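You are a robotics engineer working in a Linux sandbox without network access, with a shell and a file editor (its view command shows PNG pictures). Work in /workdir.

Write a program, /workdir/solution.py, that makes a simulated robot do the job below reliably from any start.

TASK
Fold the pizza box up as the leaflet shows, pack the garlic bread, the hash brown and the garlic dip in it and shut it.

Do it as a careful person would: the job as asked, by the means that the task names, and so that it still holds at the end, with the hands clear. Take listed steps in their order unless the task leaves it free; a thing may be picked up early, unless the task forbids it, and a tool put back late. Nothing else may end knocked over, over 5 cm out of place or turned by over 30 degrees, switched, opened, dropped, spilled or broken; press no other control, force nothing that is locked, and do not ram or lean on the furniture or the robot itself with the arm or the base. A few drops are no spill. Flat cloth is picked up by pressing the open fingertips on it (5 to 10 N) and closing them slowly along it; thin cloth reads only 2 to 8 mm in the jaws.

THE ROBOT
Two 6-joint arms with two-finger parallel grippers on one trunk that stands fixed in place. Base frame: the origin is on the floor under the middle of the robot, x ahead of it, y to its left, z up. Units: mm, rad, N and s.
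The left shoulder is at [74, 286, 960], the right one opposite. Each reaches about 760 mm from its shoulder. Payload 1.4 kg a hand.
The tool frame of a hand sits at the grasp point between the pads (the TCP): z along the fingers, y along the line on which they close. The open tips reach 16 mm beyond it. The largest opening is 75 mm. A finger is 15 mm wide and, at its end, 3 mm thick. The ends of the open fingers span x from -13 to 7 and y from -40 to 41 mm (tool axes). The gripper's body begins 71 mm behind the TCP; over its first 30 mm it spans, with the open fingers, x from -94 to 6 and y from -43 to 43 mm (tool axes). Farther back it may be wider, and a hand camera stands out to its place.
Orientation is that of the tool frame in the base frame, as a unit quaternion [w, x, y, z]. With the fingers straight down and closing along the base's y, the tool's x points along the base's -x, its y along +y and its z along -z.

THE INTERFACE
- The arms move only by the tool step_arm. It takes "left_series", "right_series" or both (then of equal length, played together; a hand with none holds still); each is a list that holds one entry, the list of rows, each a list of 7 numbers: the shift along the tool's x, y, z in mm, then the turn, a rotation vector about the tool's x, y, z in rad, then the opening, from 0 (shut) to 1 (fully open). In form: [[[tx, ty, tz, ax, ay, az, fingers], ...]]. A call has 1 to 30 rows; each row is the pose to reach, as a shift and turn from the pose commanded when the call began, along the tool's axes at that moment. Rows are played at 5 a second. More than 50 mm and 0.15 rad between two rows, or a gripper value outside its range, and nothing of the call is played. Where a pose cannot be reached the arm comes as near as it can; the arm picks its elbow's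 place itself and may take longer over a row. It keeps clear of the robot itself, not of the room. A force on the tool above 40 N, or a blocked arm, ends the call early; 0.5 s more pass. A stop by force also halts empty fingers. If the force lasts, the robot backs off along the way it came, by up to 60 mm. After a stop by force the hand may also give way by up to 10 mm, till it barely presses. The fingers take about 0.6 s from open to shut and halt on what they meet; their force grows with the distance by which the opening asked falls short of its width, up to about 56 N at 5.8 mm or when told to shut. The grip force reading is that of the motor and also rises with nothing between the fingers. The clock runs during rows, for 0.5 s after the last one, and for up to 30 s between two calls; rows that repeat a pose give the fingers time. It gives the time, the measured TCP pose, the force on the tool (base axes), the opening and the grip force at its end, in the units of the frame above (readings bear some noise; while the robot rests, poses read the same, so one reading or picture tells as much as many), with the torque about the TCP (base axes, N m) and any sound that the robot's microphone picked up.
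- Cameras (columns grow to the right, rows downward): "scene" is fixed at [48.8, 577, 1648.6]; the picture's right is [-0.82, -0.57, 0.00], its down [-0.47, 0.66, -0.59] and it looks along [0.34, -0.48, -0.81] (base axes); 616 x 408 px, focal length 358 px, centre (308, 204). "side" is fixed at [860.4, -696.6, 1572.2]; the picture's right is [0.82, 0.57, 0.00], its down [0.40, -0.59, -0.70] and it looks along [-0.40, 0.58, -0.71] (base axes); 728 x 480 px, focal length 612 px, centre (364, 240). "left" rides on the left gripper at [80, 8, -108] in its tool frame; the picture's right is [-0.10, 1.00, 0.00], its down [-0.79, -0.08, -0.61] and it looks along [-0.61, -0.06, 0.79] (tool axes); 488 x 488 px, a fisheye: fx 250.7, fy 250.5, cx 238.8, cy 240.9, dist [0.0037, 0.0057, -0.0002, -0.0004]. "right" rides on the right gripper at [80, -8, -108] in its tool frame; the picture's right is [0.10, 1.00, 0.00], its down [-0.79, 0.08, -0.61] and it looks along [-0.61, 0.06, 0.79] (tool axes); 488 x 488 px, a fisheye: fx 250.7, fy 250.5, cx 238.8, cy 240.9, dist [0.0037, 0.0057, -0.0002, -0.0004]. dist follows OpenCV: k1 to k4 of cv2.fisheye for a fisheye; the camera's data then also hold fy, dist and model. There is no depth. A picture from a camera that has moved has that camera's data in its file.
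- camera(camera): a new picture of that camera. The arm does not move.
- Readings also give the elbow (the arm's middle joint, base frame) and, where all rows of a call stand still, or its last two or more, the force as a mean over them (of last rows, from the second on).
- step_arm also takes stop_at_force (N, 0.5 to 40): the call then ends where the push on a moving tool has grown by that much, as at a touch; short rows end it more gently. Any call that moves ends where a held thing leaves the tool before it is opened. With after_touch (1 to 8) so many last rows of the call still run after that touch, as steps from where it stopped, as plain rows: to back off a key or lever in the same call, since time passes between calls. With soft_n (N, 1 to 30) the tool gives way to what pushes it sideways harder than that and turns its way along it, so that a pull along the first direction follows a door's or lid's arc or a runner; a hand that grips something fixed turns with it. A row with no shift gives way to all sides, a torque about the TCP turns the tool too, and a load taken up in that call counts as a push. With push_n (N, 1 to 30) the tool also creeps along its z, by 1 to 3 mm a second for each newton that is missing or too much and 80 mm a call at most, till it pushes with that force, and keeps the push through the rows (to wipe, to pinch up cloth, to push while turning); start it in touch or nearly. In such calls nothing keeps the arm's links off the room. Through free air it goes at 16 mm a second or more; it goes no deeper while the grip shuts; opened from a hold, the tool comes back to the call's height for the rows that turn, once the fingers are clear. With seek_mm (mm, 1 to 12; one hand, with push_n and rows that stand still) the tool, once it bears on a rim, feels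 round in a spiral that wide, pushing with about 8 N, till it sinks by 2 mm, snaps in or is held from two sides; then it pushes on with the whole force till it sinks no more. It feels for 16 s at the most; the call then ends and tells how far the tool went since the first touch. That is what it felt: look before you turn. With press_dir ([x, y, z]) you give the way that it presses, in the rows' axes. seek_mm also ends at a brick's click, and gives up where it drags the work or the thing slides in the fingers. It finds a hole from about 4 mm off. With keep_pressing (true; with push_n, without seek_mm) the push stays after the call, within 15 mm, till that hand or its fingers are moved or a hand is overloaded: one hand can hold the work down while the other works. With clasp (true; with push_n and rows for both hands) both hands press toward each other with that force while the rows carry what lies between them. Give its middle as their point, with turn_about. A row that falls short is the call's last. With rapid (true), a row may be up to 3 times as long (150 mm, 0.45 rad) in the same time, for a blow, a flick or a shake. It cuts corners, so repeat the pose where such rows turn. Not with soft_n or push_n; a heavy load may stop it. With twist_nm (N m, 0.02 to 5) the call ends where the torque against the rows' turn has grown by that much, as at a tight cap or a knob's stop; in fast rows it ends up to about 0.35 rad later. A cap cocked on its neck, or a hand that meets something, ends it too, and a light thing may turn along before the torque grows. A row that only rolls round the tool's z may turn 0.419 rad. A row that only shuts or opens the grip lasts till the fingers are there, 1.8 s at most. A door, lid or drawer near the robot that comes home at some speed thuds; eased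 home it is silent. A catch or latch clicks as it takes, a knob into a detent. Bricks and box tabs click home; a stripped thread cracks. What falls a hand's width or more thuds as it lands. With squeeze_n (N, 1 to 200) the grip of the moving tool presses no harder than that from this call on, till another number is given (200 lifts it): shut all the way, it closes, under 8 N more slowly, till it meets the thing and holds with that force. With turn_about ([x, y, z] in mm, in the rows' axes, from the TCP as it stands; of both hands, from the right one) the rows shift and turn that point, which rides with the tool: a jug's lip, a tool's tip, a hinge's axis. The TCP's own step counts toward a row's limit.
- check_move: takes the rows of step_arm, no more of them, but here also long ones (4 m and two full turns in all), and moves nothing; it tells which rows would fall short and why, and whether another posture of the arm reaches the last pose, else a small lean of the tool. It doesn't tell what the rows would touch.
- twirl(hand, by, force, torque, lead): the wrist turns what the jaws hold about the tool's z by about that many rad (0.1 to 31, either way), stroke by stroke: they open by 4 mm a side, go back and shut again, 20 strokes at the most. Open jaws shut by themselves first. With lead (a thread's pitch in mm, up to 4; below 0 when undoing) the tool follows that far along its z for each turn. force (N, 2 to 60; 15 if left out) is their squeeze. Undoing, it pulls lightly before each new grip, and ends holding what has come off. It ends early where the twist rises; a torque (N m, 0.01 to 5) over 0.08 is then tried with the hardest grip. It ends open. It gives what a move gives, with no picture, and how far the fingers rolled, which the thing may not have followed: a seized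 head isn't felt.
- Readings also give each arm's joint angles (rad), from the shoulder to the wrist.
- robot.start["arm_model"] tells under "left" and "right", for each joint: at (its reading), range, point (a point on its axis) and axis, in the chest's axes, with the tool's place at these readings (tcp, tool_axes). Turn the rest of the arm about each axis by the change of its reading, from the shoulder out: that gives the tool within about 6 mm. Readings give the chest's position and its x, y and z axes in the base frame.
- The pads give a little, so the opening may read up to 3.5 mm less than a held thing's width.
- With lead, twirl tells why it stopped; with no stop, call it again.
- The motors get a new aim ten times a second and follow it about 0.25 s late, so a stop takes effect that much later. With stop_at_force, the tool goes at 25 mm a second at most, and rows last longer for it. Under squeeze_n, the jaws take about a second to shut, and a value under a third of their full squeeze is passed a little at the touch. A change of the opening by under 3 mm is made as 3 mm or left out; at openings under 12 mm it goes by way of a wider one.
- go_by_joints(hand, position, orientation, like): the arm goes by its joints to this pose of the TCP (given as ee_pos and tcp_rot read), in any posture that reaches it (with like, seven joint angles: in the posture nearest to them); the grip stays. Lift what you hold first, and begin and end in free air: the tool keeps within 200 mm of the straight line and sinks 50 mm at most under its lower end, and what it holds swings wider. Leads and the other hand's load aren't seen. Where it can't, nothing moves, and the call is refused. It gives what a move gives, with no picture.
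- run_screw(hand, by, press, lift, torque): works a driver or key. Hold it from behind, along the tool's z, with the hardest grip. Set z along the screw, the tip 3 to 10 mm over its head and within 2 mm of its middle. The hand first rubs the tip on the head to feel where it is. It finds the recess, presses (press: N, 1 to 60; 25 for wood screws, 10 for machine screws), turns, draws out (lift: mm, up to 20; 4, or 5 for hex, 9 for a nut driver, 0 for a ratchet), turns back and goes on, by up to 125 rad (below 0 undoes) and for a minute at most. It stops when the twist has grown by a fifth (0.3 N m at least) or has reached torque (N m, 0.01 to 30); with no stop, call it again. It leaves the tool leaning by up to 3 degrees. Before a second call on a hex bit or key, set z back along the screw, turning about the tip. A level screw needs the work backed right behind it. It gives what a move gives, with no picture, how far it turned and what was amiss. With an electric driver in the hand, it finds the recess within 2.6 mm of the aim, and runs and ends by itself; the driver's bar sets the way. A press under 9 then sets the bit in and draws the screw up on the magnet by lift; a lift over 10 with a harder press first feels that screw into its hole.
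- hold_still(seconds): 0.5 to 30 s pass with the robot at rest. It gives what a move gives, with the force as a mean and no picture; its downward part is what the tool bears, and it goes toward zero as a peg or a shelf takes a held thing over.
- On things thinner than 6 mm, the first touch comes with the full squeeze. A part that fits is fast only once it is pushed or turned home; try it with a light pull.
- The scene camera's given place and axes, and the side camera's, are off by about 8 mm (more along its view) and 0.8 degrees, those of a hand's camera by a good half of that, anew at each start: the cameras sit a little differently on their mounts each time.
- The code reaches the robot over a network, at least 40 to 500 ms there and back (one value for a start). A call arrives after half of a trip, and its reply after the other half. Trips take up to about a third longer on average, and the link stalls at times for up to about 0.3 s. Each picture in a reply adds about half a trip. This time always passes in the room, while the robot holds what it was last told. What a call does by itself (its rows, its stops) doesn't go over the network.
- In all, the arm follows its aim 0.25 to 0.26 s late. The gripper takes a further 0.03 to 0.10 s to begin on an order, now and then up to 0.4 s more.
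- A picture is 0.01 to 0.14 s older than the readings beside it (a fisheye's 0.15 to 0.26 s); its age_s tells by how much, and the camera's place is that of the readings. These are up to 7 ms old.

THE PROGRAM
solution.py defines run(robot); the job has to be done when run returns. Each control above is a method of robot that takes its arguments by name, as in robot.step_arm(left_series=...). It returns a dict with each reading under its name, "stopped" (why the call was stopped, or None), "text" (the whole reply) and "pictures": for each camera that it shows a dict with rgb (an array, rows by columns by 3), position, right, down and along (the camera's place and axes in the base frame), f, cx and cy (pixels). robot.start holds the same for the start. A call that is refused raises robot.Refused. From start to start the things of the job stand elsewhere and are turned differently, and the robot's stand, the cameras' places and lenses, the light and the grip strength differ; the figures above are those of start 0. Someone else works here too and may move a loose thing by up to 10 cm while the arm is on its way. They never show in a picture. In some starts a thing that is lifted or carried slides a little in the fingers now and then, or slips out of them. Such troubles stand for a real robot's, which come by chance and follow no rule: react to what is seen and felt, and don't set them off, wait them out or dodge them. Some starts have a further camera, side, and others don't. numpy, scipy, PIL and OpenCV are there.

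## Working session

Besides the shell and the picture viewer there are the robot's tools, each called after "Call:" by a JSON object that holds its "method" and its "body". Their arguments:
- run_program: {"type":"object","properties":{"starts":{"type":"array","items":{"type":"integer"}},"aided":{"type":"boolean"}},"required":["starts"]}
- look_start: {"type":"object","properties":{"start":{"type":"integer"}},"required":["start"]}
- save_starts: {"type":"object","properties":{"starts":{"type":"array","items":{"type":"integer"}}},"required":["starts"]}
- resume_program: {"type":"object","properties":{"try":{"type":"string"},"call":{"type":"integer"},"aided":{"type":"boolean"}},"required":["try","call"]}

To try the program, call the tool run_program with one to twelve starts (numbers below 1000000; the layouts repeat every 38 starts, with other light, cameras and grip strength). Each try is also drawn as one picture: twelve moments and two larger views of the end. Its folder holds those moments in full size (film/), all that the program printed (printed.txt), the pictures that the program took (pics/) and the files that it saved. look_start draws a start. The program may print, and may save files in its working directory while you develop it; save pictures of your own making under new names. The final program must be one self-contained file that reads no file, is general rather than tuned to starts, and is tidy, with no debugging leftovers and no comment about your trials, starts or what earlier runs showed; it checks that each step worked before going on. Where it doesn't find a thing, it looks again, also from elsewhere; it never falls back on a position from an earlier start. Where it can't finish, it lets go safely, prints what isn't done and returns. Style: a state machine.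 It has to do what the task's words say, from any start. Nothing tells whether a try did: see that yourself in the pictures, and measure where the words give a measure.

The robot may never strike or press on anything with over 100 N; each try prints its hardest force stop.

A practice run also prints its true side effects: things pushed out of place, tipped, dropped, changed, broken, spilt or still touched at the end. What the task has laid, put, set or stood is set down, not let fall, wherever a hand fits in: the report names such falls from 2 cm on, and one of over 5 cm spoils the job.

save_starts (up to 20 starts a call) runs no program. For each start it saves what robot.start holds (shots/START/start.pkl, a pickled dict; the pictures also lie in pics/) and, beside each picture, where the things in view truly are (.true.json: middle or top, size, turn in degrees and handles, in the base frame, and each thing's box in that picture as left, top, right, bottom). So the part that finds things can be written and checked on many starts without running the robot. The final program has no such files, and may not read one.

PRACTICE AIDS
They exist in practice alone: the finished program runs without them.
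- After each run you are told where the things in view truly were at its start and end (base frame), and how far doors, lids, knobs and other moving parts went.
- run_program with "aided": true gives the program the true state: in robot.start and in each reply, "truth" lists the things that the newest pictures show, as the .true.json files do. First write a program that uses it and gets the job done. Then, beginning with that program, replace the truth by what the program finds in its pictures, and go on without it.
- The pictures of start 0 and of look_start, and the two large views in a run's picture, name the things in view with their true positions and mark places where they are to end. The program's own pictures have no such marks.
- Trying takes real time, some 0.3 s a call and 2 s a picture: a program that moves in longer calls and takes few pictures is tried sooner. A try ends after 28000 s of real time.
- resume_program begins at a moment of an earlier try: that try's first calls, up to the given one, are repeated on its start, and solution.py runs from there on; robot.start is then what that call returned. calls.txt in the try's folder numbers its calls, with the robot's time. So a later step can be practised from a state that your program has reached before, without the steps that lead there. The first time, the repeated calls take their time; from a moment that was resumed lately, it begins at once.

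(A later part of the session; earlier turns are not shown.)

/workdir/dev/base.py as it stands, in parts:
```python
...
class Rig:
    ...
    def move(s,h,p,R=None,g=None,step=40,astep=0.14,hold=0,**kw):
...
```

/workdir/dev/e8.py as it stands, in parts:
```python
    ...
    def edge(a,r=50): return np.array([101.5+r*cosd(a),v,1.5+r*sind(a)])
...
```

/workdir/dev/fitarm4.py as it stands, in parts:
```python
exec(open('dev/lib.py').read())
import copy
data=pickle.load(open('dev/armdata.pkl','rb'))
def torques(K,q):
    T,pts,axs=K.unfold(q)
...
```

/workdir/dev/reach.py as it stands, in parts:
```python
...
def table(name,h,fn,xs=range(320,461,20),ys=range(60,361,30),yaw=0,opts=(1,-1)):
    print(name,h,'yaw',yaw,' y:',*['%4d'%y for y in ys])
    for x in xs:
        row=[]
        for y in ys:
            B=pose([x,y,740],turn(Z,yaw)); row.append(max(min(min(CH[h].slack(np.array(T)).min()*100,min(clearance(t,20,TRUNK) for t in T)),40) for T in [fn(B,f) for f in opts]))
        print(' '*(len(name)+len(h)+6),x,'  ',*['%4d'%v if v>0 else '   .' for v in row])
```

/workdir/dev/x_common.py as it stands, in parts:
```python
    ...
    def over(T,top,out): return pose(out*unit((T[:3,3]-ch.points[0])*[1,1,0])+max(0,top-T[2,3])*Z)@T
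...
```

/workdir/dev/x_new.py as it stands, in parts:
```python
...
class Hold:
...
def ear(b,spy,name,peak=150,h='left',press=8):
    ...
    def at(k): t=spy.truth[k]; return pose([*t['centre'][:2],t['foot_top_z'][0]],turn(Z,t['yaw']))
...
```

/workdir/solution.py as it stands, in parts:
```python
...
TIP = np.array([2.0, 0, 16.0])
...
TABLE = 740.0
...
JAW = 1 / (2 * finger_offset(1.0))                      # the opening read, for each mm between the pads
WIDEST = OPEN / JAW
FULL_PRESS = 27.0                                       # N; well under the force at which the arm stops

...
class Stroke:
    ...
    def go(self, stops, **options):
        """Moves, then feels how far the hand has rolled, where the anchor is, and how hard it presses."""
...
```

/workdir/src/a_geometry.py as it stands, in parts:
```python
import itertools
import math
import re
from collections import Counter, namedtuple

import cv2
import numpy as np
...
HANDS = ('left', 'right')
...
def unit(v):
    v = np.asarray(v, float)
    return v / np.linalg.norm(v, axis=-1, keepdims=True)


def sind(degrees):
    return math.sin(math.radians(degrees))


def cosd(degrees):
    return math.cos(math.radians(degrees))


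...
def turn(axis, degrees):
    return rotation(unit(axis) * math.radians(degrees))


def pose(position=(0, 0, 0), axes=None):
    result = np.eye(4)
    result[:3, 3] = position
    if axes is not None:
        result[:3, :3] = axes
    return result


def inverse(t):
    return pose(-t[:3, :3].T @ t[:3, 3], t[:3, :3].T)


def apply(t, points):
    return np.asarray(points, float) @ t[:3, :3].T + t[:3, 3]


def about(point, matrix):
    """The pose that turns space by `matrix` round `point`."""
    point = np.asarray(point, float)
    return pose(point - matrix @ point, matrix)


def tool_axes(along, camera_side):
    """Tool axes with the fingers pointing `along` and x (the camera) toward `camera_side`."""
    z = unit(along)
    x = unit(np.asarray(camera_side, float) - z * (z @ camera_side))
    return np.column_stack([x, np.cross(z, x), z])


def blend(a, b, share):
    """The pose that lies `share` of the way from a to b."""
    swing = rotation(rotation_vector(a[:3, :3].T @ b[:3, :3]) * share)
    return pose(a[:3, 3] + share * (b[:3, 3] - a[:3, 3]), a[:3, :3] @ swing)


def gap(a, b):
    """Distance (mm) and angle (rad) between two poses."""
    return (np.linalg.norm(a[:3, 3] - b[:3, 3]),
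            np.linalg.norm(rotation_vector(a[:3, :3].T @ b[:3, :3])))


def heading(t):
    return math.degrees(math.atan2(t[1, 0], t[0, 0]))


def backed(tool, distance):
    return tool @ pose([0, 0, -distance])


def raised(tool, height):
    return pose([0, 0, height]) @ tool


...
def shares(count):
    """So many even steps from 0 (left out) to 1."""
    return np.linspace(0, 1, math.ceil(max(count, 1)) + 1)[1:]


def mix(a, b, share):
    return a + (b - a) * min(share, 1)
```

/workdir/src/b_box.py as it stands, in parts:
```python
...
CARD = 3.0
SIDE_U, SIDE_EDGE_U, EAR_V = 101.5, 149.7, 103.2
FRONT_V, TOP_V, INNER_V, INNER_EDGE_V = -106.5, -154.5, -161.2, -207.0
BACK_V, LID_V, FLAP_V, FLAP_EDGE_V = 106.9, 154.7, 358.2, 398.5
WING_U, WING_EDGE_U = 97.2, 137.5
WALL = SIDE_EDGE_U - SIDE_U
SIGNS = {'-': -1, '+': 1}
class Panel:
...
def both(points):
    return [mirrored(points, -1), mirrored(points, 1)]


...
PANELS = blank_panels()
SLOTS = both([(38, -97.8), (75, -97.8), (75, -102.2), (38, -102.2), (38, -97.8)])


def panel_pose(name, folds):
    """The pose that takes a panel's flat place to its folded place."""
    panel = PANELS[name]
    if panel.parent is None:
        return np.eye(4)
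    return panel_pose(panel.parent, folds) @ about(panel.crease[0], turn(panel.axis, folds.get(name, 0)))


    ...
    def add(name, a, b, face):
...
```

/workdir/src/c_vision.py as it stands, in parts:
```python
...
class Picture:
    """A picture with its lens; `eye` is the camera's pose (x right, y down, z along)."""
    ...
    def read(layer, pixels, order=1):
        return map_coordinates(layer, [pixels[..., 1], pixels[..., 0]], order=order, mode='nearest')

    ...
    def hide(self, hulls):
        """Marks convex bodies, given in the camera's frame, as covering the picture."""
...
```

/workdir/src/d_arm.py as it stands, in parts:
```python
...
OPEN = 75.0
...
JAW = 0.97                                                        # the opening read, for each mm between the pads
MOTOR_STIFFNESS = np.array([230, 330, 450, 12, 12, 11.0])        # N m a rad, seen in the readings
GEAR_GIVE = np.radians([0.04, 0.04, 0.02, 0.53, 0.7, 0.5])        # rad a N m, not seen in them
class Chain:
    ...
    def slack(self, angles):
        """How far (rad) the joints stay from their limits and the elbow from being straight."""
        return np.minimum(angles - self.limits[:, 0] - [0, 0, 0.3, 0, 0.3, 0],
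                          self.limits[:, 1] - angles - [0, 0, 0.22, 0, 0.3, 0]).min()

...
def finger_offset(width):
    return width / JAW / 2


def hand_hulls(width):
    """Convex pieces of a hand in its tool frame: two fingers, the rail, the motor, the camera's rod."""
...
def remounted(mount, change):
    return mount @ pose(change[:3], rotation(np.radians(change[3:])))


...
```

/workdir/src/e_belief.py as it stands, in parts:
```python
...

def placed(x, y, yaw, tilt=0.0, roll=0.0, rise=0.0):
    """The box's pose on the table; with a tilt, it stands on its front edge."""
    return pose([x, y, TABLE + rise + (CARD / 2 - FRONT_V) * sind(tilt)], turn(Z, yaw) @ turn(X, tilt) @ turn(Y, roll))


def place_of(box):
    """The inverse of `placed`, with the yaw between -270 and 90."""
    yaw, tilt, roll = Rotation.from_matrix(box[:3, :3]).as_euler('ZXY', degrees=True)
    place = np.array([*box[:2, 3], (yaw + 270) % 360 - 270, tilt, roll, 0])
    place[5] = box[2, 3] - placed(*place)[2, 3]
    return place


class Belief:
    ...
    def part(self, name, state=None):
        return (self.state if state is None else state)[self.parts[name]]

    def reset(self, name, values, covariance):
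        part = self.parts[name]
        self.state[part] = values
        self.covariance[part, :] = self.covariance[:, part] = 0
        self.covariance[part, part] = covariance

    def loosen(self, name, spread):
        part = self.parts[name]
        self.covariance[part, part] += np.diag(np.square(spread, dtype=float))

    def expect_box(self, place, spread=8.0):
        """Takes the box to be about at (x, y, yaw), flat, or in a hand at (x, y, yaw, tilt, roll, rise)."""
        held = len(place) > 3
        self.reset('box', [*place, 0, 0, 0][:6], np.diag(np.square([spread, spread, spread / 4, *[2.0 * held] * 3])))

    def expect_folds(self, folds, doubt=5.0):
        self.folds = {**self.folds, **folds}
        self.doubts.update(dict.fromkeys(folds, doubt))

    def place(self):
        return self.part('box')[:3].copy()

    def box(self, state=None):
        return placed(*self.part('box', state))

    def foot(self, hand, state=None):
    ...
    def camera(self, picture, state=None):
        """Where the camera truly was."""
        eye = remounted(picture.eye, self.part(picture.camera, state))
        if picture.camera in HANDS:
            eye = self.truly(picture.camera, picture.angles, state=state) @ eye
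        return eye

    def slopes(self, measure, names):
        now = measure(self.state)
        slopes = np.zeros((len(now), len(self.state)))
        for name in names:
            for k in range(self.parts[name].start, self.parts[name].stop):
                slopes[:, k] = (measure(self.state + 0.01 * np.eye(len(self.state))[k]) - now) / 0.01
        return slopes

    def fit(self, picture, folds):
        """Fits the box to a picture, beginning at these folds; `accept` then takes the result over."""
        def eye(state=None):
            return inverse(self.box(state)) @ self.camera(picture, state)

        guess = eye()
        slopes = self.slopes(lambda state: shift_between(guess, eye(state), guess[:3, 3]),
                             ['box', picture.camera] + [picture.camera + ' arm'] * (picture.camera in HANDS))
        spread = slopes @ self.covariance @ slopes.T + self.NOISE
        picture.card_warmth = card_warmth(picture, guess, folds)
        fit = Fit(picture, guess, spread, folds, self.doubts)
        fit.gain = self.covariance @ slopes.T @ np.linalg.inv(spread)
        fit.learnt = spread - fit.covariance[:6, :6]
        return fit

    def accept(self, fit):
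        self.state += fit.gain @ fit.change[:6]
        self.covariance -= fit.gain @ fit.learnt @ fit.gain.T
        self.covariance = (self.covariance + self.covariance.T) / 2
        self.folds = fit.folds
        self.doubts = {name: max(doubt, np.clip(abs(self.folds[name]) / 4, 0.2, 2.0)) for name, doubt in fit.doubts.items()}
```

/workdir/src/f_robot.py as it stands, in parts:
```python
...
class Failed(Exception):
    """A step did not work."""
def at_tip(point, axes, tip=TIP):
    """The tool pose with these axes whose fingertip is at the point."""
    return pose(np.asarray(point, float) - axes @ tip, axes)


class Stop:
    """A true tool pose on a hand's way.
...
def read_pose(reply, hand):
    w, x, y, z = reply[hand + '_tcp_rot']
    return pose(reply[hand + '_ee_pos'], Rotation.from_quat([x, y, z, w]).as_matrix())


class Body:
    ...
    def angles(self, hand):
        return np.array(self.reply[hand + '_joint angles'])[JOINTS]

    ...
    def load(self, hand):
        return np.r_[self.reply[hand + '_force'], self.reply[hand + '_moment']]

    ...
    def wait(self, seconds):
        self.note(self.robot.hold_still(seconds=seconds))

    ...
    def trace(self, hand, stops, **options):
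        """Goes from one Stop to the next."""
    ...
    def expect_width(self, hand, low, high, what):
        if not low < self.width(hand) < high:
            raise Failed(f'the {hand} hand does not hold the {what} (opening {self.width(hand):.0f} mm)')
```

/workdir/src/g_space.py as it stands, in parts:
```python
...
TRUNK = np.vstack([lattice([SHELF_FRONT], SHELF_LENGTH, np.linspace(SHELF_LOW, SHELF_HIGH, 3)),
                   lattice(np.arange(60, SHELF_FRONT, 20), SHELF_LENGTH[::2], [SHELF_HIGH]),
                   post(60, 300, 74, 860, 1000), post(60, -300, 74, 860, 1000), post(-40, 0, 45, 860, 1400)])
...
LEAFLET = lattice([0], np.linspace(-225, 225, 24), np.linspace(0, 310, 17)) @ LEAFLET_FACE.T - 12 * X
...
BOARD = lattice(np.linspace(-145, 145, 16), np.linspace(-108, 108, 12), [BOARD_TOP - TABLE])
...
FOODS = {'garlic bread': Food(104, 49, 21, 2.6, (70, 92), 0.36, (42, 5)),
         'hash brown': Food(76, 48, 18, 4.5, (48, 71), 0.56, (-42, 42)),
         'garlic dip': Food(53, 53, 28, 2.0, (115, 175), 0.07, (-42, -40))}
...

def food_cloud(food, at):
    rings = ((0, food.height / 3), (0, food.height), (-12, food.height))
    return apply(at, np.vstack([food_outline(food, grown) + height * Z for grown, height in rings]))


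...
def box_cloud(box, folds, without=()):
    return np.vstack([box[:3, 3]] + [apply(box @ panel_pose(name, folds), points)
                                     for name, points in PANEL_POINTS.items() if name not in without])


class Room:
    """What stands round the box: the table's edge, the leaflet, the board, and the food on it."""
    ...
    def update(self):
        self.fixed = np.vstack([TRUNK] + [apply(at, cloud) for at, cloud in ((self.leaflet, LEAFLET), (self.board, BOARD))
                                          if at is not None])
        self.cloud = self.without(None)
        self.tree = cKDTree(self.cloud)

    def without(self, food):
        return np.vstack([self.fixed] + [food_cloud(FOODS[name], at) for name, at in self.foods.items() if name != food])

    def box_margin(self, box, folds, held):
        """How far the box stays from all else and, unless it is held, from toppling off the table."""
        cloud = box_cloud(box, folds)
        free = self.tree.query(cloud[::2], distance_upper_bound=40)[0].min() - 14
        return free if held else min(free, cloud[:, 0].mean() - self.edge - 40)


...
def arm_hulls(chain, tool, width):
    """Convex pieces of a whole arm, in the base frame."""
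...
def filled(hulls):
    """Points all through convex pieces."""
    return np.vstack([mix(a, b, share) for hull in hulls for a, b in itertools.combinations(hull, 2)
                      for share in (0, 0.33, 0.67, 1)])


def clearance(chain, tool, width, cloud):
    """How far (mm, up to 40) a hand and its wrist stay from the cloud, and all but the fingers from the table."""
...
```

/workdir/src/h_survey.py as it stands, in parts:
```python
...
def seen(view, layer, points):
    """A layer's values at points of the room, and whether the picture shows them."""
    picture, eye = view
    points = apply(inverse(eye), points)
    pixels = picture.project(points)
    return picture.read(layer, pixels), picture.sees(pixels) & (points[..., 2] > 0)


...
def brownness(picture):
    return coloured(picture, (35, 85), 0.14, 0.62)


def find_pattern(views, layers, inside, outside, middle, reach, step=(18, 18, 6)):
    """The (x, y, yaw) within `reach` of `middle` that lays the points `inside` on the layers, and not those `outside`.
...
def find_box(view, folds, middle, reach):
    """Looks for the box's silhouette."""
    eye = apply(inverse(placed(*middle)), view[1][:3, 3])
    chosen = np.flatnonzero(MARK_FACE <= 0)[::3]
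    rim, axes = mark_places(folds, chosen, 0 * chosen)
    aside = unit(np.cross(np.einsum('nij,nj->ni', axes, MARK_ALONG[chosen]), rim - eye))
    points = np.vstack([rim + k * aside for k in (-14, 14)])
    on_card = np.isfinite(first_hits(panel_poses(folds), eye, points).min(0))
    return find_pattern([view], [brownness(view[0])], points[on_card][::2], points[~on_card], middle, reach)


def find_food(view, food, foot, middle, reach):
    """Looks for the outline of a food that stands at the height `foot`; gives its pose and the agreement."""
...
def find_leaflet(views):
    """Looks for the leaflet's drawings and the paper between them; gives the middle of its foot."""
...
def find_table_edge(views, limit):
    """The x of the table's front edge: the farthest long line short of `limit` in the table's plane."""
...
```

```bash
cd /workdir; grep -h "pinch w" runs/04[0-9]*/printed.txt | cut -c1-330 | tail -12; grep -h -E "^(front|back) ear" runs/04[6-9]*/printed.txt | cut -c1-200 | tail -14; grep -h "^edge" runs/04[6-9]*/printed.txt | cut -c1-260 | tail -4; grep -h -A4 " front -\?1" runs/04[6-9]*/printed.txt | cut -c1-260 | tail -8
python3 - <<'E'
import pickle,glob
D=pickle.load(open(glob.glob('runs/060*/log.pkl')[0],'rb'))
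e=[e for e in D['log'] if e['name']=='camera'][0]; print(e['reply'])
e=[e for e in D['log'] if e['name']=='step_arm'][0]; print(e['reply']['text'])
print(e['true'].keys()); print(e['true']['garlic dip']); print(e['true']['pizza box']); print(e['true']['pizza box lid'])
E
```

```text
turn -1 75 153 8 w20 side+=36 box 351 307 -5  pinch w3.6 a74 s36 [ 1.9 -1.4  0.4] side+=67 front ear+=16 back ear+=0 box 353 306 -5 2 bent side+=151 front ear+=-40 back ear+=-40 box 402 333 -1  w2.2 [-1.7  1.1  5.8 -0.1  0.4 -0. ] -> side+=86 front ear+=-14 back ear+=-17 box 408 329 -1 
turn 1 73 153 2 w17 side-=26 box 424 333 1  pinch w2.2 a71 s38 [0.  0.4 0.3] side-=70 front ear-=19 back ear-=1 box 422 330 -1  bent side-=148 front ear-=-28 back ear-=-28 box 311 306 5  w2.5 [ 3.2 -1.8  4.5  0.3 -0.3  0. ] -> side-=85 front ear-=-4 back ear-=-10 box 383 273 -2 
turn -1 75 153 9 w16 side+=38 box 344 305 -6  pinch w2.5 a73 s37 [ 1.3 -0.5  0.6] side+=70 front ear+=14 back ear+=0 box 346 303 -5 2 bent side+=151 front ear+=-42 back ear+=-42 box 396 331 0  w2.1 [-1.8 -0.9  3.9 -0.   0.3  0. ] -> side+=90 front ear+=-20 back ear+=-22 box 401 329 0 
turn 1 72 136 2 w15 side-=25 box 414 337 0  pinch w2.1 a70 s41 [ 0.8 -0.2  1.4] side-=68 front ear-=17 back ear-=1 box 413 336 -1 1 bent side-=134 front ear-=0 back ear-=-0 box 379 308 1  w2.0 [ 0.6  1.3  2.7  0.3 -0.1 -0.1] -> side-=79 front ear-=8 back ear-=-0 box 391 264 -3 
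turn -1 75 153 8 w20 side+=37 box 353 305 -4  pinch w3.4 a74 s36 [0.8 0.3 0.4] side+=68 front ear+=15 back ear+=0 box 356 303 -3 2 bent side+=152 front ear+=-44 back ear+=-45 box 400 329 0  w2.2 [-0.1  0.7  4.5 -0.   0.2 -0.1] -> side+=91 front ear+=-21 back ear+=-23 box 406 326 0 
turn 1 70 153 6 w6 side+=59 box 320 303 -2  w2 side+=64 box 330 302 -1 4 pinch w2.1 a68 s39 bent side+=150 box 383 326 0  -> side+=89 front ear+=-15 back ear+=-19 box 397 329 0 
turn 1 70 153 4 w14 side+=42 box 326 305 -3  w2 side+=66 box 336 303 -2 2 pinch w2.2 a69 s39 bent side+=151 box 395 326 0  -> side+=90 front ear+=-20 back ear+=-22 box 403 329 0 
turn 1 63 136 9 w11 side-=35 box 446 301 2  w2 side-=59 box 437 299 1 1 pinch w2.2 a62 s41 bent side-=134 box 385 300 0  -> side-=79 front ear-=8 back ear-=-0 box 392 254 -3 
turn 1 70 153 7 w13 side+=39 box 317 305 -3  w2 side+=66 box 327 302 -2 2 pinch w2.1 a69 s37 bent side+=152 box 399 326 0  -> side+=90 front ear+=-21 back ear+=-22 box 411 300 0 
turn 1 64 136 5 w8 side-=38 box 430 301 1  w2 side-=60 box 418 298 0 1 pinch w2.0 a62 s40 bent side-=135 box 377 299 0  -> side-=79 front ear-=8 back ear-=-1 box 385 253 -4 
turn 1 72 153 8 w14 side+=41 box 323 304 -3  w2 side+=68 box 331 302 -3 2 pinch w2.2 a70 s38 bent side+=152 box 397 326 0  -> side+=90 front ear+=-20 back ear+=-22 box 411 300 0 
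turn 1 65 136 6 w12 side-=37 box 427 302 1  w2 side-=61 box 415 299 0 2 pinch w2.2 a64 s39 bent side-=134 box 382 299 -1  -> side-=78 front ear-=8 back ear-=-0 box 385 254 -4 
{'stopped': None, 'text': 'taken', 'taken': ''}
t: 567.9
left_ee_pos: [251.5, 484.4, 957.7]
left_tcp_rot: [0.016, 0.018, 1.0, 0.005]
left_force: [0.6, 0.2, 0.0]
left_moment: [0.03, 0.03, 0.0]
left_gripper_width: 75.0
left_gripper_force: 0.1
left_joint angles: [-0.667, 0.075, 0.0, 1.831, 1.206, 1.559, -0.703]
left_elbow: [91.0, 324.8, 1222.9]
right_ee_pos: [331.7, 44.4, 865.3]
right_tcp_rot: [0.025, 0.112, 0.954, 0.279]
right_force: [1.3, 0.5, 0.1]
right_moment: [-0.02, 0.02, 0.03]
right_gripper_width: 31.1
right_gripper_force: 0.0
right_joint angles: [0.695, 0.449, 0.0, 1.888, 0.34, 1.229, 1.009]
right_elbow: [163.1, -214.0, 1198.0]
right joints allow a turn about the tool's z of: [1.047, -3.142]
chest position: [0.2, 0.1, 959.9]
chest axes: [[1.0, 0.0, 0.0], [0.0, 1.0, 0.0], [0.0, 0.0, 1.0]]
dict_keys(['pizza box', 'garlic bread', 'pizza box inside', 'hash brown', 'garlic dip', 'pizza box left front ear', 'pizza box front wall', 'pizza box wall top', 'pizza box inner wall', 'pizza box left side', 'pizza box right front ear', 'order board', 'pizza box right side', 'pizza box left back ear', 'pizza box back wall', 'pizza box right back ear', 'pizza box lid', 'pizza box left lid wing', 'pizza box right lid wing', 'pizza box leaflet', 'pizza box lid flap'])
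{'name': 'garlic dip', 'centre': [308.0, 111.0, 757.0], 'size': [53.0, 53.0, 28.0], 'yaw': -26.0, 'tilt': 0, 'foot_top_z': [743.0, 771.0]}
{'name': 'pizza box', 'centre': [361.0, 139.0, 741.0], 'size': [203.0, 213.0, 3.0], 'yaw': -16.0, 'tilt': 0, 'foot_top_z': [740.0, 743.0]}
{'name': 'pizza box lid', 'centre': [427.0, 367.0, 812.0], 'moves': 'turns', 'axis': [0.96, -0.28, 0.0], 'pivot': [403.0, 283.0, 760.0], 'now': 7.6, 'shut_open': [90.0, 0.0]}
```

```bash
cd /workdir; python3 - <<'E'
import pickle,glob
D=pickle.load(open(glob.glob('runs/060*/log.pkl')[0],'rb'))
e=[e for e in D['log'] if e['name']=='step_arm'][-1]
for k,v in e['true'].items():
    print({a:b for a,b in v.items() if a not in('axis','pivot','moves')})
L=pickle.load(open('dev/layouts.pkl','rb')); print(L[0].keys()); R=pickle.load(open('dev/room.pkl','rb')); print(R[0])
E
grep -h -E "ear. \(" runs/0[45]*/printed.txt | cut -c1-200 | tail -8;  grep -h "edge -\?1" runs/04[6-9]*/printed.txt | cut -c1-260 | tail -4; grep -h -B1 -A5 "lifted" runs/04[6-9]*/printed.txt | cut -c1-260 | tail -8; cat dev/fake2.py
```

```text
{'name': 'pizza box', 'centre': [361.0, 138.0, 741.0], 'size': [203.0, 213.0, 3.0], 'yaw': -16.0, 'tilt': 0, 'foot_top_z': [740.0, 743.0]}
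{'name': 'garlic bread', 'centre': [400.0, 129.0, 753.0], 'size': [104.0, 49.0, 21.0], 'yaw': -107.0, 'tilt': 0, 'foot_top_z': [743.0, 764.0]}
{'name': 'pizza box inside', 'top': [361.0, 140.0, 743.0], 'size': [176.0, 176.0], 'yaw': -16.0}
{'name': 'hash brown', 'centre': [333.0, 188.0, 752.0], 'size': [76.0, 48.0, 18.0], 'yaw': -106.0, 'tilt': 0, 'foot_top_z': [743.0, 761.0]}
{'name': 'garlic dip', 'centre': [308.0, 111.0, 757.0], 'size': [53.0, 53.0, 28.0], 'yaw': -26.0, 'tilt': 0, 'foot_top_z': [743.0, 771.0]}
{'name': 'pizza box left front ear', 'centre': [262.0, 59.0, 766.0], 'handles': [[284.0, 52.0, 756.0]], 'now': 89.6, 'shut_open': [90.0, 0.0]}
{'name': 'pizza box front wall', 'centre': [331.0, 36.0, 766.0], 'now': 89.4, 'shut_open': [90.0, 0.0]}
{'name': 'pizza box wall top', 'centre': [332.0, 39.0, 790.0], 'now': 88.3, 'shut_open': [90.0, 0.0]}
{'name': 'pizza box inner wall', 'centre': [333.0, 42.0, 766.0], 'handles': [[333.0, 43.0, 750.0]], 'now': 90.8, 'shut_open': [90.0, 0.0]}
{'name': 'pizza box left side', 'centre': [263.0, 166.0, 766.0], 'now': 89.5, 'shut_open': [90.0, 0.0]}
{'name': 'pizza box right front ear', 'centre': [401.0, 19.0, 766.0], 'handles': [[379.0, 25.0, 762.0]], 'now': 89.6, 'shut_open': [90.0, 0.0]}
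{'name': 'order board', 'centre': [435.0, -142.0, 745.0], 'size': [200.0, 280.0, 10.0], 'yaw': -174.0, 'tilt': 0, 'foot_top_z': [740.0, 750.0]}
{'name': 'pizza box right side', 'centre': [458.0, 110.0, 766.0], 'now': 89.2, 'shut_open': [90.0, 0.0]}
{'name': 'pizza box left back ear', 'centre': [318.0, 258.0, 766.0], 'handles': [[338.0, 253.0, 756.0]], 'now': 89.4, 'shut_open': [90.0, 0.0]}
{'name': 'pizza box back wall', 'centre': [391.0, 242.0, 766.0], 'now': 87.5, 'shut_open': [90.0, 0.0]}
{'name': 'pizza box right back ear', 'centre': [463.0, 221.0, 766.0], 'handles': [[444.0, 229.0, 762.0]], 'now': 81.2, 'shut_open': [90.0, 0.0]}
{'name': 'pizza box lid', 'centre': [363.0, 145.0, 786.0], 'now': 94.4, 'shut_open': [90.0, 0.0]}
{'name': 'pizza box left lid wing', 'centre': [269.0, 169.0, 767.0], 'handles': [[267.0, 159.0, 754.0]], 'now': 91.4, 'shut_open': [90.0, 0.0]}
{'name': 'pizza box right lid wing', 'centre': [454.0, 115.0, 767.0], 'handles': [[451.0, 106.0, 754.0]], 'now': 92.1, 'shut_open': [90.0, 0.0]}
{'name': 'pizza box leaflet', 'centre': [772.0, 138.0, 873.0], 'size': [420.0, 193.0, 265.0], 'yaw': -80.0, 'tilt': 0, 'foot_top_z': [740.0, 1005.0]}
{'name': 'pizza box lid flap', 'centre': [334.0, 47.0, 763.0], 'handles': [[334.0, 46.0, 751.0]], 'now': 85.4, 'shut_open': [90.0, 0.0]}
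dict_keys(['pizza box', 'garlic bread', 'pizza box inside', 'hash brown', 'garlic dip', 'pizza box left side', 'pizza box left front ear', 'pizza box left back ear', 'pizza box front wall', 'pizza box wall top', 'pizza box back wall', 'pizza box inner wall', 'pizza box left lid wing', 'pizza box right side', 'pizza box right front ear', 'pizza box lid'])
{'leaf': array([672.        , 162.        ,   8.66666667]), 'score': np.float64(0.8479578876867887), 'eyes': [array([[-8.17541273e-01, -4.67545763e-01,  3.36195221e-01,
         4.85566788e+01],
       [-5.75855642e-01,  6.59617018e-01, -4.83006904e-01,
         5.83386840e+02],
       [ 4.06774162e-03, -5.88477994e-01, -8.08503002e-01,
         1.66143664e+03],
       [ 0.00000000e+00,  0.00000000e+00,  0.00000000e+00,
         1.00000000e+00]]), array([[ 8.25303333e-01,  4.03276445e-01, -3.95275243e-01,
         8.59072480e+02],
       [ 5.64670936e-01, -5.83675888e-01,  5.83497379e-01,
        -6.99237359e+02],
       [ 4.59811984e-03, -7.04762773e-01, -7.09428143e-01,
         1.57563203e+03],
       [ 0.00000000e+00,  0.00000000e+00,  0.00000000e+00,
         1.00000000e+00]])], 'edges': [(np.float64(256.0), np.float64(0.12727274000644684)), (np.float64(258.0), np.float64(0.13559220731258392)), (np.float64(268.0), np.float64(0.1281474083662033)), (np.float64(258.0), np.float64(0.13143247365951538))]}
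front ear+ (1, 150) 34 bent 141 -> side+=87 front ear+=82 box 389 263 -10 
front ear- (1, 150) 30 bent 150 -> side-=79 front ear-=87 box 390 262 -9 
back ear+ (-1, 140) 26 bent 137 -> side+=88 back ear+=79 box 391 259 -7 
back ear- (-1, 140) 40 bent 138 -> side-=79 back ear-=79 box 386 258 -9 
front ear+ (1, 150) 34 bent 148 -> side+=89 front ear+=88 box 385 254 -4 
front ear- (1, 150) 35 bent 149 -> side-=79 front ear-=87 box 387 255 -3 
back ear+ (-1, 140) 39 bent 138 -> side+=89 back ear+=80 box 390 253 -2 
back ear- (-1, 140) 40 bent 139 -> side-=79 back ear-=80 box 391 254 -3 
"""dry run of a resumed experiment"""
import pickle,sys,json,glob,numpy as np,base64,zlib
src=open('/workdir/dev/fake.py').read().split("import os; os.chdir")[0]; exec(src)
d=pickle.loads(zlib.decompress(base64.b64decode(RESUME[1])))
fk=Fake(0); fk.r=dict(d['reply']); fk.r['truth']=list(d['truth'].values()); fk.start=dict(fk.r); fk.r['pictures']=pickle.load(open('/workdir/shots/0/start.pkl','rb'))['pictures']
fk.ch={h:Chain(d['model'][h],np.array([0,0,960.])) for h in HANDS}
for h in HANDS:
    T=d['body']['commands'][h]; q=Rotation.from_matrix(T[:3,:3]).as_quat(); fk.r.update({h+'_ee_pos':T[:3,3],h+'_tcp_rot':[q[3],*q[:3]]})
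for a in sys.argv[1:]:
    k,v=a.split('='); T={t['name']:t for t in fk.r['truth']}
    if k=='box': v=[float(x) for x in v.split(',')]; T['pizza box']['centre'][:2]=v[:2]; T['pizza box']['yaw']=v[2]
    else: T['pizza box '+{v_:k_ for k_,v_ in TN.items()}[k.replace('_',' ')]]['now']=float(v)
g['sync']=lambda b,spy,h='left':b.belief.folds.update(spy.folds())
import os; os.chdir('/tmp'); g['run'](fk)
```

```bash
cd /workdir; python3 - <<'E'
import re
def sub(f,a,b):
    s=open(f).read(); assert a in s,(f,a); open(f,'w').write(s.replace(a,b))
sub('src/b_box.py',"SLOTS = both([(38, -97.8), (75, -97.8), (75, -102.2), (38, -102.2), (38, -97.8)])\n","")
sub('src/a_geometry.py',"import itertools\n","import copy\nimport itertools\n")
sub('src/e_belief.py',"""        fit.gain = self.covariance @ slopes.T @ np.linalg.inv(spread)
        fit.learnt = spread - fit.covariance[:6, :6]
        return fit

    def accept(self, fit):
        self.state += fit.gain @ fit.change[:6]
        self.covariance -= fit.gain @ fit.learnt @ fit.gain.T
        self.covariance = (self.covariance + self.covariance.T) / 2
        self.folds = fit.folds
        self.doubts = {name: max(doubt, np.clip(abs(self.folds[name]) / 4, 0.2, 2.0)) for name, doubt in fit.doubts.items()}
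""","""        gain = self.covariance @ slopes.T @ np.linalg.inv(spread)
        fit.outcome = (self.state + gain @ fit.change[:6],
                       self.covariance - gain @ (spread - fit.covariance[:6, :6]) @ gain.T)
        return fit

    def accept(self, fit):
        self.state, covariance = fit.outcome
        self.covariance = (covariance + covariance.T) / 2
        self.folds = fit.folds
        self.doubts = {name: max(doubt, np.clip(abs(self.folds[name]) / 4, 0.2, 2.0))
                       for name, doubt in fit.doubts.items()}

    def supposing(self, place):
        \"\"\"A copy that takes the box to be elsewhere.\"\"\"
        other = copy.deepcopy(self)
        other.expect_box(place)
        return other
""")
sub('src/e_belief.py',"""        \"\"\"Takes the box to be about at (x, y, yaw), flat, or in a hand at (x, y, yaw, tilt, roll, rise).\"\"\"
        held = len(place) > 3
        self.reset('box', [*place, 0, 0, 0][:6], np.diag(np.square([spread, spread, spread / 4, *[2.0 * held] * 3])))
""","""        lifted = np.any(place[3:])
        self.reset('box', place, np.diag(np.square([spread, spread, spread / 4, *[2.0 * lifted] * 3])))
""")
sub('src/e_belief.py',"""        return self.part('box')[:3].copy()

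    def box(self, state=None):
        return placed(*self.part('box', state))
""","""        return self.part('box').copy()

    def box(self, state=None):
        return placed(self.part('box', state))
""")
sub('src/e_belief.py',"""def placed(x, y, yaw, tilt=0.0, roll=0.0, rise=0.0):
    \"\"\"The box's pose on the table; with a tilt, it stands on its front edge.\"\"\"
    return pose""","""def at(x=0.0, y=0.0, yaw=0.0, tilt=0.0, roll=0.0, rise=0.0):
    \"\"\"A place of the box, in mm and degrees.  With a tilt, it stands on its front edge.\"\"\"
    return np.array([x, y, yaw, tilt, roll, rise], float)


def placed(place):
    x, y, yaw, tilt, roll, rise = place
    return pose""")
sub('src/e_belief.py',"""    place = np.array([*box[:2, 3], (yaw + 270) % 360 - 270, tilt, roll, 0])
    place[5] = box[2, 3] - placed(*place)[2, 3]
    return place
""","""    place = at(*box[:2, 3], (yaw + 270) % 360 - 270, tilt, roll)
    return place + at(rise=box[2, 3] - placed(place)[2, 3])
""")
sub('src/h_survey.py',"placed(*middle)","placed(middle)")
sub('src/h_survey.py',"""    return find_pattern([view], [brownness(view[0])], points[on_card][::2], points[~on_card], middle, reach)
""","""    place, score = find_pattern([view], [brownness(view[0])], points[on_card][::2], points[~on_card], middle, reach)
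    return at(*place), score
""")
sub('src/g_space.py',"""def food_cloud(food, at):
    rings = ((0, food.height / 3), (0, food.height), (-12, food.height))
    return apply(at, np""","""def food_cloud(food, where):
    rings = ((0, food.height / 3), (0, food.height), (-12, food.height))
    return apply(where, np""")
sub('src/g_space.py',"""        self.fixed = np.vstack([TRUNK] + [apply(at, cloud) for at, cloud in ((self.leaflet, LEAFLET), (self.board, BOARD))
                                          if at is not None])
""","""        things = (self.leaflet, LEAFLET), (self.board, BOARD)
        self.fixed = np.vstack([TRUNK] + [apply(where, cloud) for where, cloud in things if where is not None])
""")
sub('src/g_space.py',"""        return np.vstack([self.fixed] + [food_cloud(FOODS[name], at) for name, at in self.foods.items() if name != food])
""","""        return np.vstack([self.fixed] + [food_cloud(FOODS[name], where)
                                         for name, where in self.foods.items() if name != food])
""")
sub('src/d_arm.py',"MOTOR_STIFFNESS =","WIDEST = OPEN / JAW\nMOTOR_STIFFNESS =")
E
cat > src/i_hands.py <<'E'


# --------------------------------------------------------------------------
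# Looking at the box, and finding ways for the hands
# --------------------------------------------------------------------------

AMPLE, LEAST = 10.0, 2.0        # margins: mm of room, or hundredths of a rad from a joint's limit
PARKED = {'left': pose([250, 480, 1000], tool_axes(-Z, -X)), 'right': pose([250, -400, 1000], tool_axes(-Z, -X))}
OTHER = {'left': 'right', 'right': 'left'}
VIEWS = (140, 0, 15, 0), (120, 65, 15, 15), (120, -65, 15, -15), (100, 0, 40, 0)        # height, roll, tilt, lean

# A moment of a planned move.  The hand may be at the panels `touching`, and it presses the point `bears` on the table.
Moment = namedtuple('Moment', 'hand tool width box folds touching bears held')


class Hands(Body):
    """The robot with its eyes open."""

    def __init__(self, robot):
        super().__init__(robot)
        self.room = Room()
        self.grip = None        # the left tool in the box's frame, while it holds the box up
        self.mounts = {hand: inverse(read_pose(robot.start, hand)) @ Picture(robot.start['pictures'][hand]).eye
                       for hand in HANDS}

    def arm(self, hand):
        return arm_hulls(self.chains[hand], self.tool(hand), self.width(hand))

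    def picture(self, camera):
        """A new picture, with the robot's own parts masked."""
        data = self.robot.camera(camera=camera)['pictures'][camera]
        picture = Picture(data, camera, self.angles(camera) if camera in HANDS else None)
        into = inverse(self.belief.camera(picture))
        hulls = [apply(into, hull) for hand in HANDS if hand != camera for hull in self.arm(hand)]
        picture.hide([hull for hull in hulls if (hull[:, 2] > 0).all()])
        if camera in HANDS:
            into = inverse(remounted(self.mounts[camera], self.belief.part(camera)))
            picture.hide([apply(into, hull) for hull in hand_hulls(self.width(camera))[:6]])
        return picture

    def view(self, picture):
        return picture, self.belief.camera(picture)

    def recognise(self, picture, guesses=()):
        """Fits the box to a picture, from the believed folds and from each guess.  Tells whether it was seen."""
        belief = self.belief
        belief.loosen('box', at(3, 3, 1))
        starts = [{**belief.folds, **guess} for guess in ({}, *guesses)]
        fit = max((belief.fit(picture, folds) for folds in starts), key=lambda fit: fit.score)
        if fit.share < 0.55 and self.grip is None:
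            place = find_box(self.view(picture), belief.folds, belief.place(), (130, 130, 36))[0]
            fits = [belief.supposing(place).fit(picture, folds) for folds in starts]
            fit = max(fit, *fits, key=lambda fit: fit.score)
        if fit.share < 0.42 or fit.count < 35:
            return False
        belief.accept(fit)
        return True

    def look(self, camera, guesses=()):
        return self.recognise(self.picture(camera), guesses)

    def viewpoint(self, hand, point, height, roll, tilt, lean):
        """A pose above the point or, if the arm has no room there, nearer to it; or None."""
        out = unit((point - self.chains[hand].points[0]) * [1, 1, 0])
        axes = tool_axes(turn(np.cross(out, Z), tilt) @ turn(out, lean) @ -Z, turn(Z, roll) @ -out)
        for back, up in itertools.product((0, -50, 50, 100, 150, 200), (0, 60)):
            tool = at_tip(point + (height + up) * Z - back * out, axes)
            moment = Moment(hand, tool, OPEN, self.belief.box(), self.belief.folds, (), None, True)
            if self.margin([moment], AMPLE - 1) >= AMPLE:
                return tool
        return None

    def tour(self, hand, point, views=VIEWS):
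        """Takes the hand from viewpoint to viewpoint, and gives a picture from each."""
        for view in views:
            tool = self.viewpoint(hand, point, *view)
            if tool is not None:
                self.travel(hand, tool)
                yield self.picture(hand)

    def inspect(self, hand, spot=(0, 0, 0), guesses=()):
        """Looks for the box from above this spot of it until it is seen, and then from afar."""
        for _ in range(2):
            point = apply(self.belief.box(), spot)
            if any(self.recognise(picture, guesses) for picture in self.tour(hand, point)):
                return
            if self.grip is not None:
                break
            self.park(*HANDS)
            view = self.view(self.picture('scene'))
            self.belief.expect_box(find_box(view, self.belief.folds, self.belief.place(), (200, 250, 60))[0], 15)
        raise Failed('the box is not to be seen')

    def margins(self, moments, cloud):
        for moment in moments:
            yield 100 * self.belief.slack(moment.hand, moment.tool)
            if moment.bears is not None:
                yield moment.bears[0] - self.room.edge - 6
            for barred in self.barred[moment.hand]:
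                yield AMPLE * (max(np.array(gap(moment.tool, barred)) / [45, 0.35]) - 0.8)
        for hand, tool, width, box, folds, touching, _, held in moments:
            yield clearance(self.chains[hand], tool, width, np.vstack([cloud, box_cloud(box, folds, touching)]))
            if gap(box, self.belief.box())[0] > 15:
                yield self.room.box_margin(box, folds, held)

    def margin(self, moments, floor, cloud=None):
        """The least margin that hands, joints and box have at these moments; below `floor`, only roughly."""
        least = AMPLE
        for value in self.margins(moments, self.room.cloud if cloud is None else cloud):
            least = min(least, value)
            if least <= floor:
                break
        return least

    def travel(self, hand, goal, opening=OPEN):
        """Swings the empty hand to a pose, over whatever is in the way."""
        chain, start, width = self.chains[hand], self.tool(hand), self.width(hand)
        cloud = np.vstack([self.room.cloud, box_cloud(self.belief.box(), self.belief.folds),
                           filled(self.arm(OTHER[hand]))])
        needed = min(14, clearance(chain, start, width, cloud), clearance(chain, goal, opening, cloud)) - 2

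        def above(tool, top, out):
            return pose(out * unit((tool[:3, 3] - chain.points[0]) * [1, 1, 0]) + max(0, top - tool[2, 3]) * Z) @ tool

        def free(way):
            legs = zip(map(chain.sweep, [start, *way], way), [width if way[1:] else max(width, opening), opening, opening])
            return (all(self.belief.slack(hand, tool) > 0.05 for tool in way[:-1]) and
                    all(clearance(chain, leg(share), wide, cloud) > needed for leg, wide in legs for share in shares(12)))

        outs = sorted(itertools.product((0, 50, -50, 100), repeat=2), key=np.linalg.norm)
        detours = ([above(start, top, first), above(goal, top, second), goal]
                   for top in np.arange(min(start[2, 3], goal[2, 3]) + 30, 1160, 30) for first, second in outs)
        way = next(filter(free, itertools.chain([[goal]], detours)), None)
        if way is None:
            raise Failed(f'the {hand} hand has no free way')
        stops = [Stop(tool, None if way[1:] and tool is way[0] else opening, swing=True) for tool in way]
        self.trace(hand, stops + [Stop(goal)], gripping=False)

    def park(self, *hands):
        for hand in hands:
            if gap(self.tool(hand), PARKED[hand])[0] > 40 and not (hand == 'left' and self.grip is not None):
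                self.travel(hand, PARKED[hand])

    def let_go(self, hand):
        """Opens a hand that is down at the work, and draws it back along its fingers."""
        tool = self.tool(hand)
        if gap(tool, PARKED[hand])[0] < 40:
            return
        ways = [raised(backed(tool, back), up) for back, up in ((60, 0), (40, 30), (15, 50), (0, 0))]
        away = next((way for way in ways if self.belief.slack(hand, way) > 0.02), tool)
        self.trace(hand, [Stop(tool, min(OPEN, self.width(hand) + 30), rows=3), Stop(away, pace=25), Stop(away)],
                   gripping=False, squeeze_n=200)
E
```

```text
(no output)
```

```bash
cd /workdir; cat > src/j_steps.py <<'E'


# --------------------------------------------------------------------------
# Steps in general, and moving the box
# --------------------------------------------------------------------------

class Moved(Failed):
    """A thing is no longer where the plan had it."""


SHIFTS = [(math.hypot(x / 30, y / 40, yaw / 9), at(x, y, yaw))
          for x in range(-60, 101, 20) for y in range(-90, 121, 30) for yaw in range(-24, 25, 8)]
FRONT_PARTS = ('front', 'top', 'inner', 'front ear-', 'front ear+')
RIM = np.array([0, -102.0, 52.0])        # the middle of the finished front wall's top


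def choices(**ranges):
    """All combinations of the values, which are given as {value: cost}, each with its summed cost."""
    return [(sum(costs[value] for costs, value in zip(ranges.values(), values)), dict(zip(ranges, values)))
            for values in itertools.product(*ranges.values())]


EITHER_WAY = {1: 0, -1: 0}        # the side on which the hand has its camera


class Step:
    """A state of the job.

    It can be done in several ways, its `options`.  `moments` tells how one would go with the box at some
    place, so that a way with room is picked, if need be with the box near its `station`; `act` goes that way.
    """

    hand, station, touching, attempts = 'left', None, (), 4
    options = choices()
    spot = (0, 0, 0)        # where on the box the step's work shows

    def __init__(self, hands):
        self.hands, self.belief, self.room = hands, hands.belief, hands.room
        self.before, self.after = {}, {}

    def angle(self, name):
        return self.belief.folds[name]

    def folds(self, changes):
        return {**self.belief.folds, **changes}

    def moment(self, tool, width, box, folds=None, bears=None, hand=None, touching=None):
        return Moment(hand or self.hand, tool, width, box, folds or self.belief.folds,
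                      self.touching if touching is None else touching, bears, self.hands.grip is not None)

    def obstacles(self):
        return self.room.cloud

    def mover(self, place):
        return (Drag if self.hands.grip is None else Carry)(self.hands, place)

    def choose(self, moving=None):
        """The best option for its cost, and the place that it needs the box at, if that is worth `moving` it."""
        here, cloud = self.belief.place(), self.obstacles()
        places = [(0, None)] + [(moving + cost, self.station + shift) for cost, shift in (SHIFTS if moving else [])]
        pairs = [(far + cost, k, option) for k, (far, _) in enumerate(places) for cost, option in self.options]
        best, choice, reachable = -np.inf, None, {0: True}
        for cost, k, option in sorted(pairs, key=lambda pair: pair[0]):
            if AMPLE - cost <= best:
                break
            place, floor = places[k][1], max(LEAST, best + cost)
            if reachable.get(k, True):
                margin = self.hands.margin(self.moments(place if k else here, **option), floor, cloud)
                if margin > floor and k not in reachable:
                    reachable[k] = self.mover(place).choose() is not None
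                if margin > floor and reachable[k]:
                    best, choice = margin - cost, (option, place)
        return choice

    def prepare(self):
        for moving in (4, 8, 16, None) if self.station is not None else (None,):
            choice = self.choose(moving)
            if choice is None:
                raise Failed('there is no room for the hands')
            option, place = choice
            if place is None:
                return option
            self.mover(place).run()

    def run(self):
        self.before, self.after = {}, {}
        option = self.prepare()
        self.hands.park(OTHER[self.hand])
        self.act(**option)

    def approach(self, tool, opening, hand=None):
        """Brings a hand near, and from there takes a last look at the box."""
        hand, planned = hand or self.hand, self.belief.box()
        self.hands.travel(hand, tool, opening)
        if not (self.hands.look(hand) or self.hands.look('scene')):
            raise Failed('the box is not seen where it was')
        if (np.array(gap(planned, self.belief.box())) > [15, 0.09]).any():
            raise Moved('the box has moved')

    def begin(self, outcome):
        """From here on the folds may be anywhere between what they were and this outcome."""
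        self.before, self.after = {name: self.angle(name) for name in outcome}, outcome

    def review(self, place, doubt=6.0):
        """Takes the step to have worked and left the box at this place, and looks whether that is so."""
        self.belief.expect_box(place)
        self.belief.expect_folds(self.after, doubt)
        guesses = [self.before] if self.before else []
        if not self.hands.look(self.hand, guesses):
            self.hands.inspect(self.hand, self.spot, guesses)

    def recover(self):
        """After a failure: frees the hands, and sees what has become of the box."""
        free = HANDS[::-1] if self.hands.grip is None else ['right']
        for hand in free:
            self.hands.let_go(hand)
        self.hands.park(OTHER[free[-1]])
        self.belief.expect_box(self.belief.place() * (1 if self.hands.grip is not None else at(1, 1, 1)))
        for name in self.after:
            a, b = self.before[name], self.after[name]
            self.belief.expect_folds({name: (a + b) / 2}, max(6.0, abs(a - b) / 6))
        self.hands.inspect(free[-1], self.spot, [self.before, self.after] if self.after else [])


class Drag(Step):
    """Slides the box over the table under the open fingertips: on its floor or, once there is one, on its rim."""

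    def __init__(self, hands, goal):
        super().__init__(hands)
        self.goal = goal
        if self.angle('inner') > 80 and self.angle('front') > 80:
            self.options = choices(spot={tuple(RIM): 0}, spin={90: 0, -90: 0}, tilt={0: 0})
            self.touching = FRONT_PARTS
        else:
            spots = {(0, 0, CARD): 0, (-40, 20, CARD): 1, (-55, 55, CARD): 2}
            self.options = choices(spot=spots, spin={0: 0, -35: 1, 35: 1}, tilt={0: 0, 20: 2})

    @staticmethod
    def grip(spot, spin, tilt):
        return at_tip(spot, turn(Z, spin) @ turn(Y, -tilt) @ tool_axes(-Z, -X))

    def moments(self, place, **option):
        grip, boxes = self.grip(**option), [placed(mix(place, self.goal, share)) for share in (1, 0, 0.7, 0.35)]
        return ([self.moment(box @ grip, OPEN, box, bears=apply(box, option['spot'])) for box in boxes] +
                [self.moment(raised(box @ grip, 80), OPEN, box) for box in boxes[:2]])

    def act(self, **option):
        grip = self.grip(**option)
        self.hands.travel(self.hand, raised(self.belief.box() @ grip, 70))
        if not self.hands.look(self.hand):
            self.hands.inspect(self.hand)
            self.hands.travel(self.hand, raised(self.belief.box() @ grip, 70))
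        place = self.belief.place()
        start, end, way = placed(place) @ grip, placed(self.goal) @ grip, (self.goal - place)[:3] * [1, 1, 0]
        push = -10 * Z + 3.5 * way / max(np.linalg.norm(way), 10)
        slide = [Stop(placed(mix(place, self.goal, share)) @ grip, push=push, pace=20) for share in shares(4)]
        self.hands.trace(self.hand, [Stop(raised(start, 8), pace=30), Stop(start, push=-10 * Z, rows=2), *slide,
                                     Stop(end, push=push, rows=2), Stop(end, push=-8 * Z),
                                     Stop(raised(end, 80), rows=2), Stop(raised(end, 80))])
        self.review(self.goal)


def pinch(spot, inward, flip):
    """The tool on a flat panel: a fingertip on each face at `spot`, pointing `inward`."""
    inward = unit([*inward, 0])
    return at_tip([*spot, CARD / 2], tool_axes(inward, flip * np.cross(Z, inward)))


def wall_grip(angle, v, depth, flip):
    """The tool, in the box's frame, pinching the near side wall `depth` mm from its crease."""
    return panel_pose('side-', {'side-': angle}) @ pinch((-SIDE_U - depth, v), (1, 0), flip)


def take_wall(step, v, depth, flip):
    """The left hand pinches the near side wall.  Gives its grip."""
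    grip = wall_grip(np.clip(step.angle('side-'), 84, 90), v, depth, flip)
    step.approach(backed(step.belief.box() @ grip, 80 - depth), 36, 'left')
    tool = step.belief.box() @ grip
    step.hands.trace('left', [Stop(tool, pace=25), Stop(tool), Stop(tool, 0)], squeeze_n=200)
    step.hands.expect_width('left', *ONE_CARD, 'side wall')
    return grip


def leave(tool, opening=36, distance=60):
    return [Stop(tool), Stop(tool, opening), Stop(backed(tool, distance)), Stop(backed(tool, distance))]


ONE_CARD = 1.0, 5.0


class TakeBox(Step):
    """The left hand takes the tray by its near side."""

    station, touching = at(380, 170, -15), ('side-',)
    GRIP = 20, 14, -1

    def done(self):
        return self.hands.grip is not None

    def moments(self, place):
        box = placed(place)
        tool = box @ wall_grip(90, *self.GRIP)
        return [self.moment(tool, 36, box), self.moment(backed(tool, 66), 36, box)]

    def act(self):
        self.hands.grip = take_wall(self, *self.GRIP)


class Carry(Step):
    """Swings the held box round on its front edge.  Half way, where the lid points away, it is `near` the robot."""

    touching = tuple(PANELS)
    options = choices(near={x: abs(x - 330) / 40 for x in range(290, 471, 20)}, aside={0: 0, 60: 2, 120: 4, -60: 3})

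    def __init__(self, hands, goal):
        super().__init__(hands)
        self.goal = goal

    def course(self, start, near, aside):
        count = max(4, math.ceil(abs(self.goal[2] - start[2]) / 12))
        places = [mix(start, self.goal, share) for share in shares(count)]
        for k, place in enumerate(places[:-1]):
            away = max(0, -sind(place[2])) * min(1, (k + 1) / 3, (count - k - 1) / 3)
            place[:2] += away * np.array([near - place[0], aside])
            place[3] = min(20, start[3] + 7 * (k + 1), self.goal[3] + 7 * (count - k - 1))
        return [placed(place) for place in places]

    def moments(self, place, **option):
        return [self.moment(box @ self.hands.grip, CARD, box, bears=apply(box, [0, FRONT_V, 0]))
                for box in self.course(place, **option)[::-1]]

    def act(self, **option):
        hands = self.hands
        stops = [Stop(box @ hands.grip) for box in self.course(self.belief.place(), **option)]
        try:
            hands.trace('left', stops + [Stop(stops[-1].tool, push=-Z, rows=3)])
        finally:
            self.belief.expect_box(place_of(hands.tool('left') @ inverse(hands.grip)))
            if not ONE_CARD[0] < hands.width('left') < ONE_CARD[1]:
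                hands.grip = None
        if hands.grip is None:
            raise Failed('the box has slipped from the left hand')


class PutBox(Step):
    """Swings the box back, sets it down and lets go."""

    station, touching = at(365, 145, -15), ('side-',)

    def done(self):
        return self.hands.grip is None

    def moments(self, place):
        box = placed(place * at(1, 1, 1))
        moment = self.moment(backed(box @ self.hands.grip, 66), 36, box)._replace(held=False)
        return [moment] if abs(place[3]) < 5 and place[2] > -60 else [moment._replace(bears=-X)]

    def act(self):
        place = self.belief.place() * at(1, 1, 1)
        self.hands.trace('left', leave(placed(place) @ self.hands.grip, distance=66))
        self.hands.grip = None
        self.review(place)


# --------------------------------------------------------------------------
# Bending creases
# --------------------------------------------------------------------------

KEEPS = 0.59        # the share of a bend that stays when it has been held for some seconds
Scene = namedtuple('Scene', 'place folds')


def scenes_through(keys, degrees):
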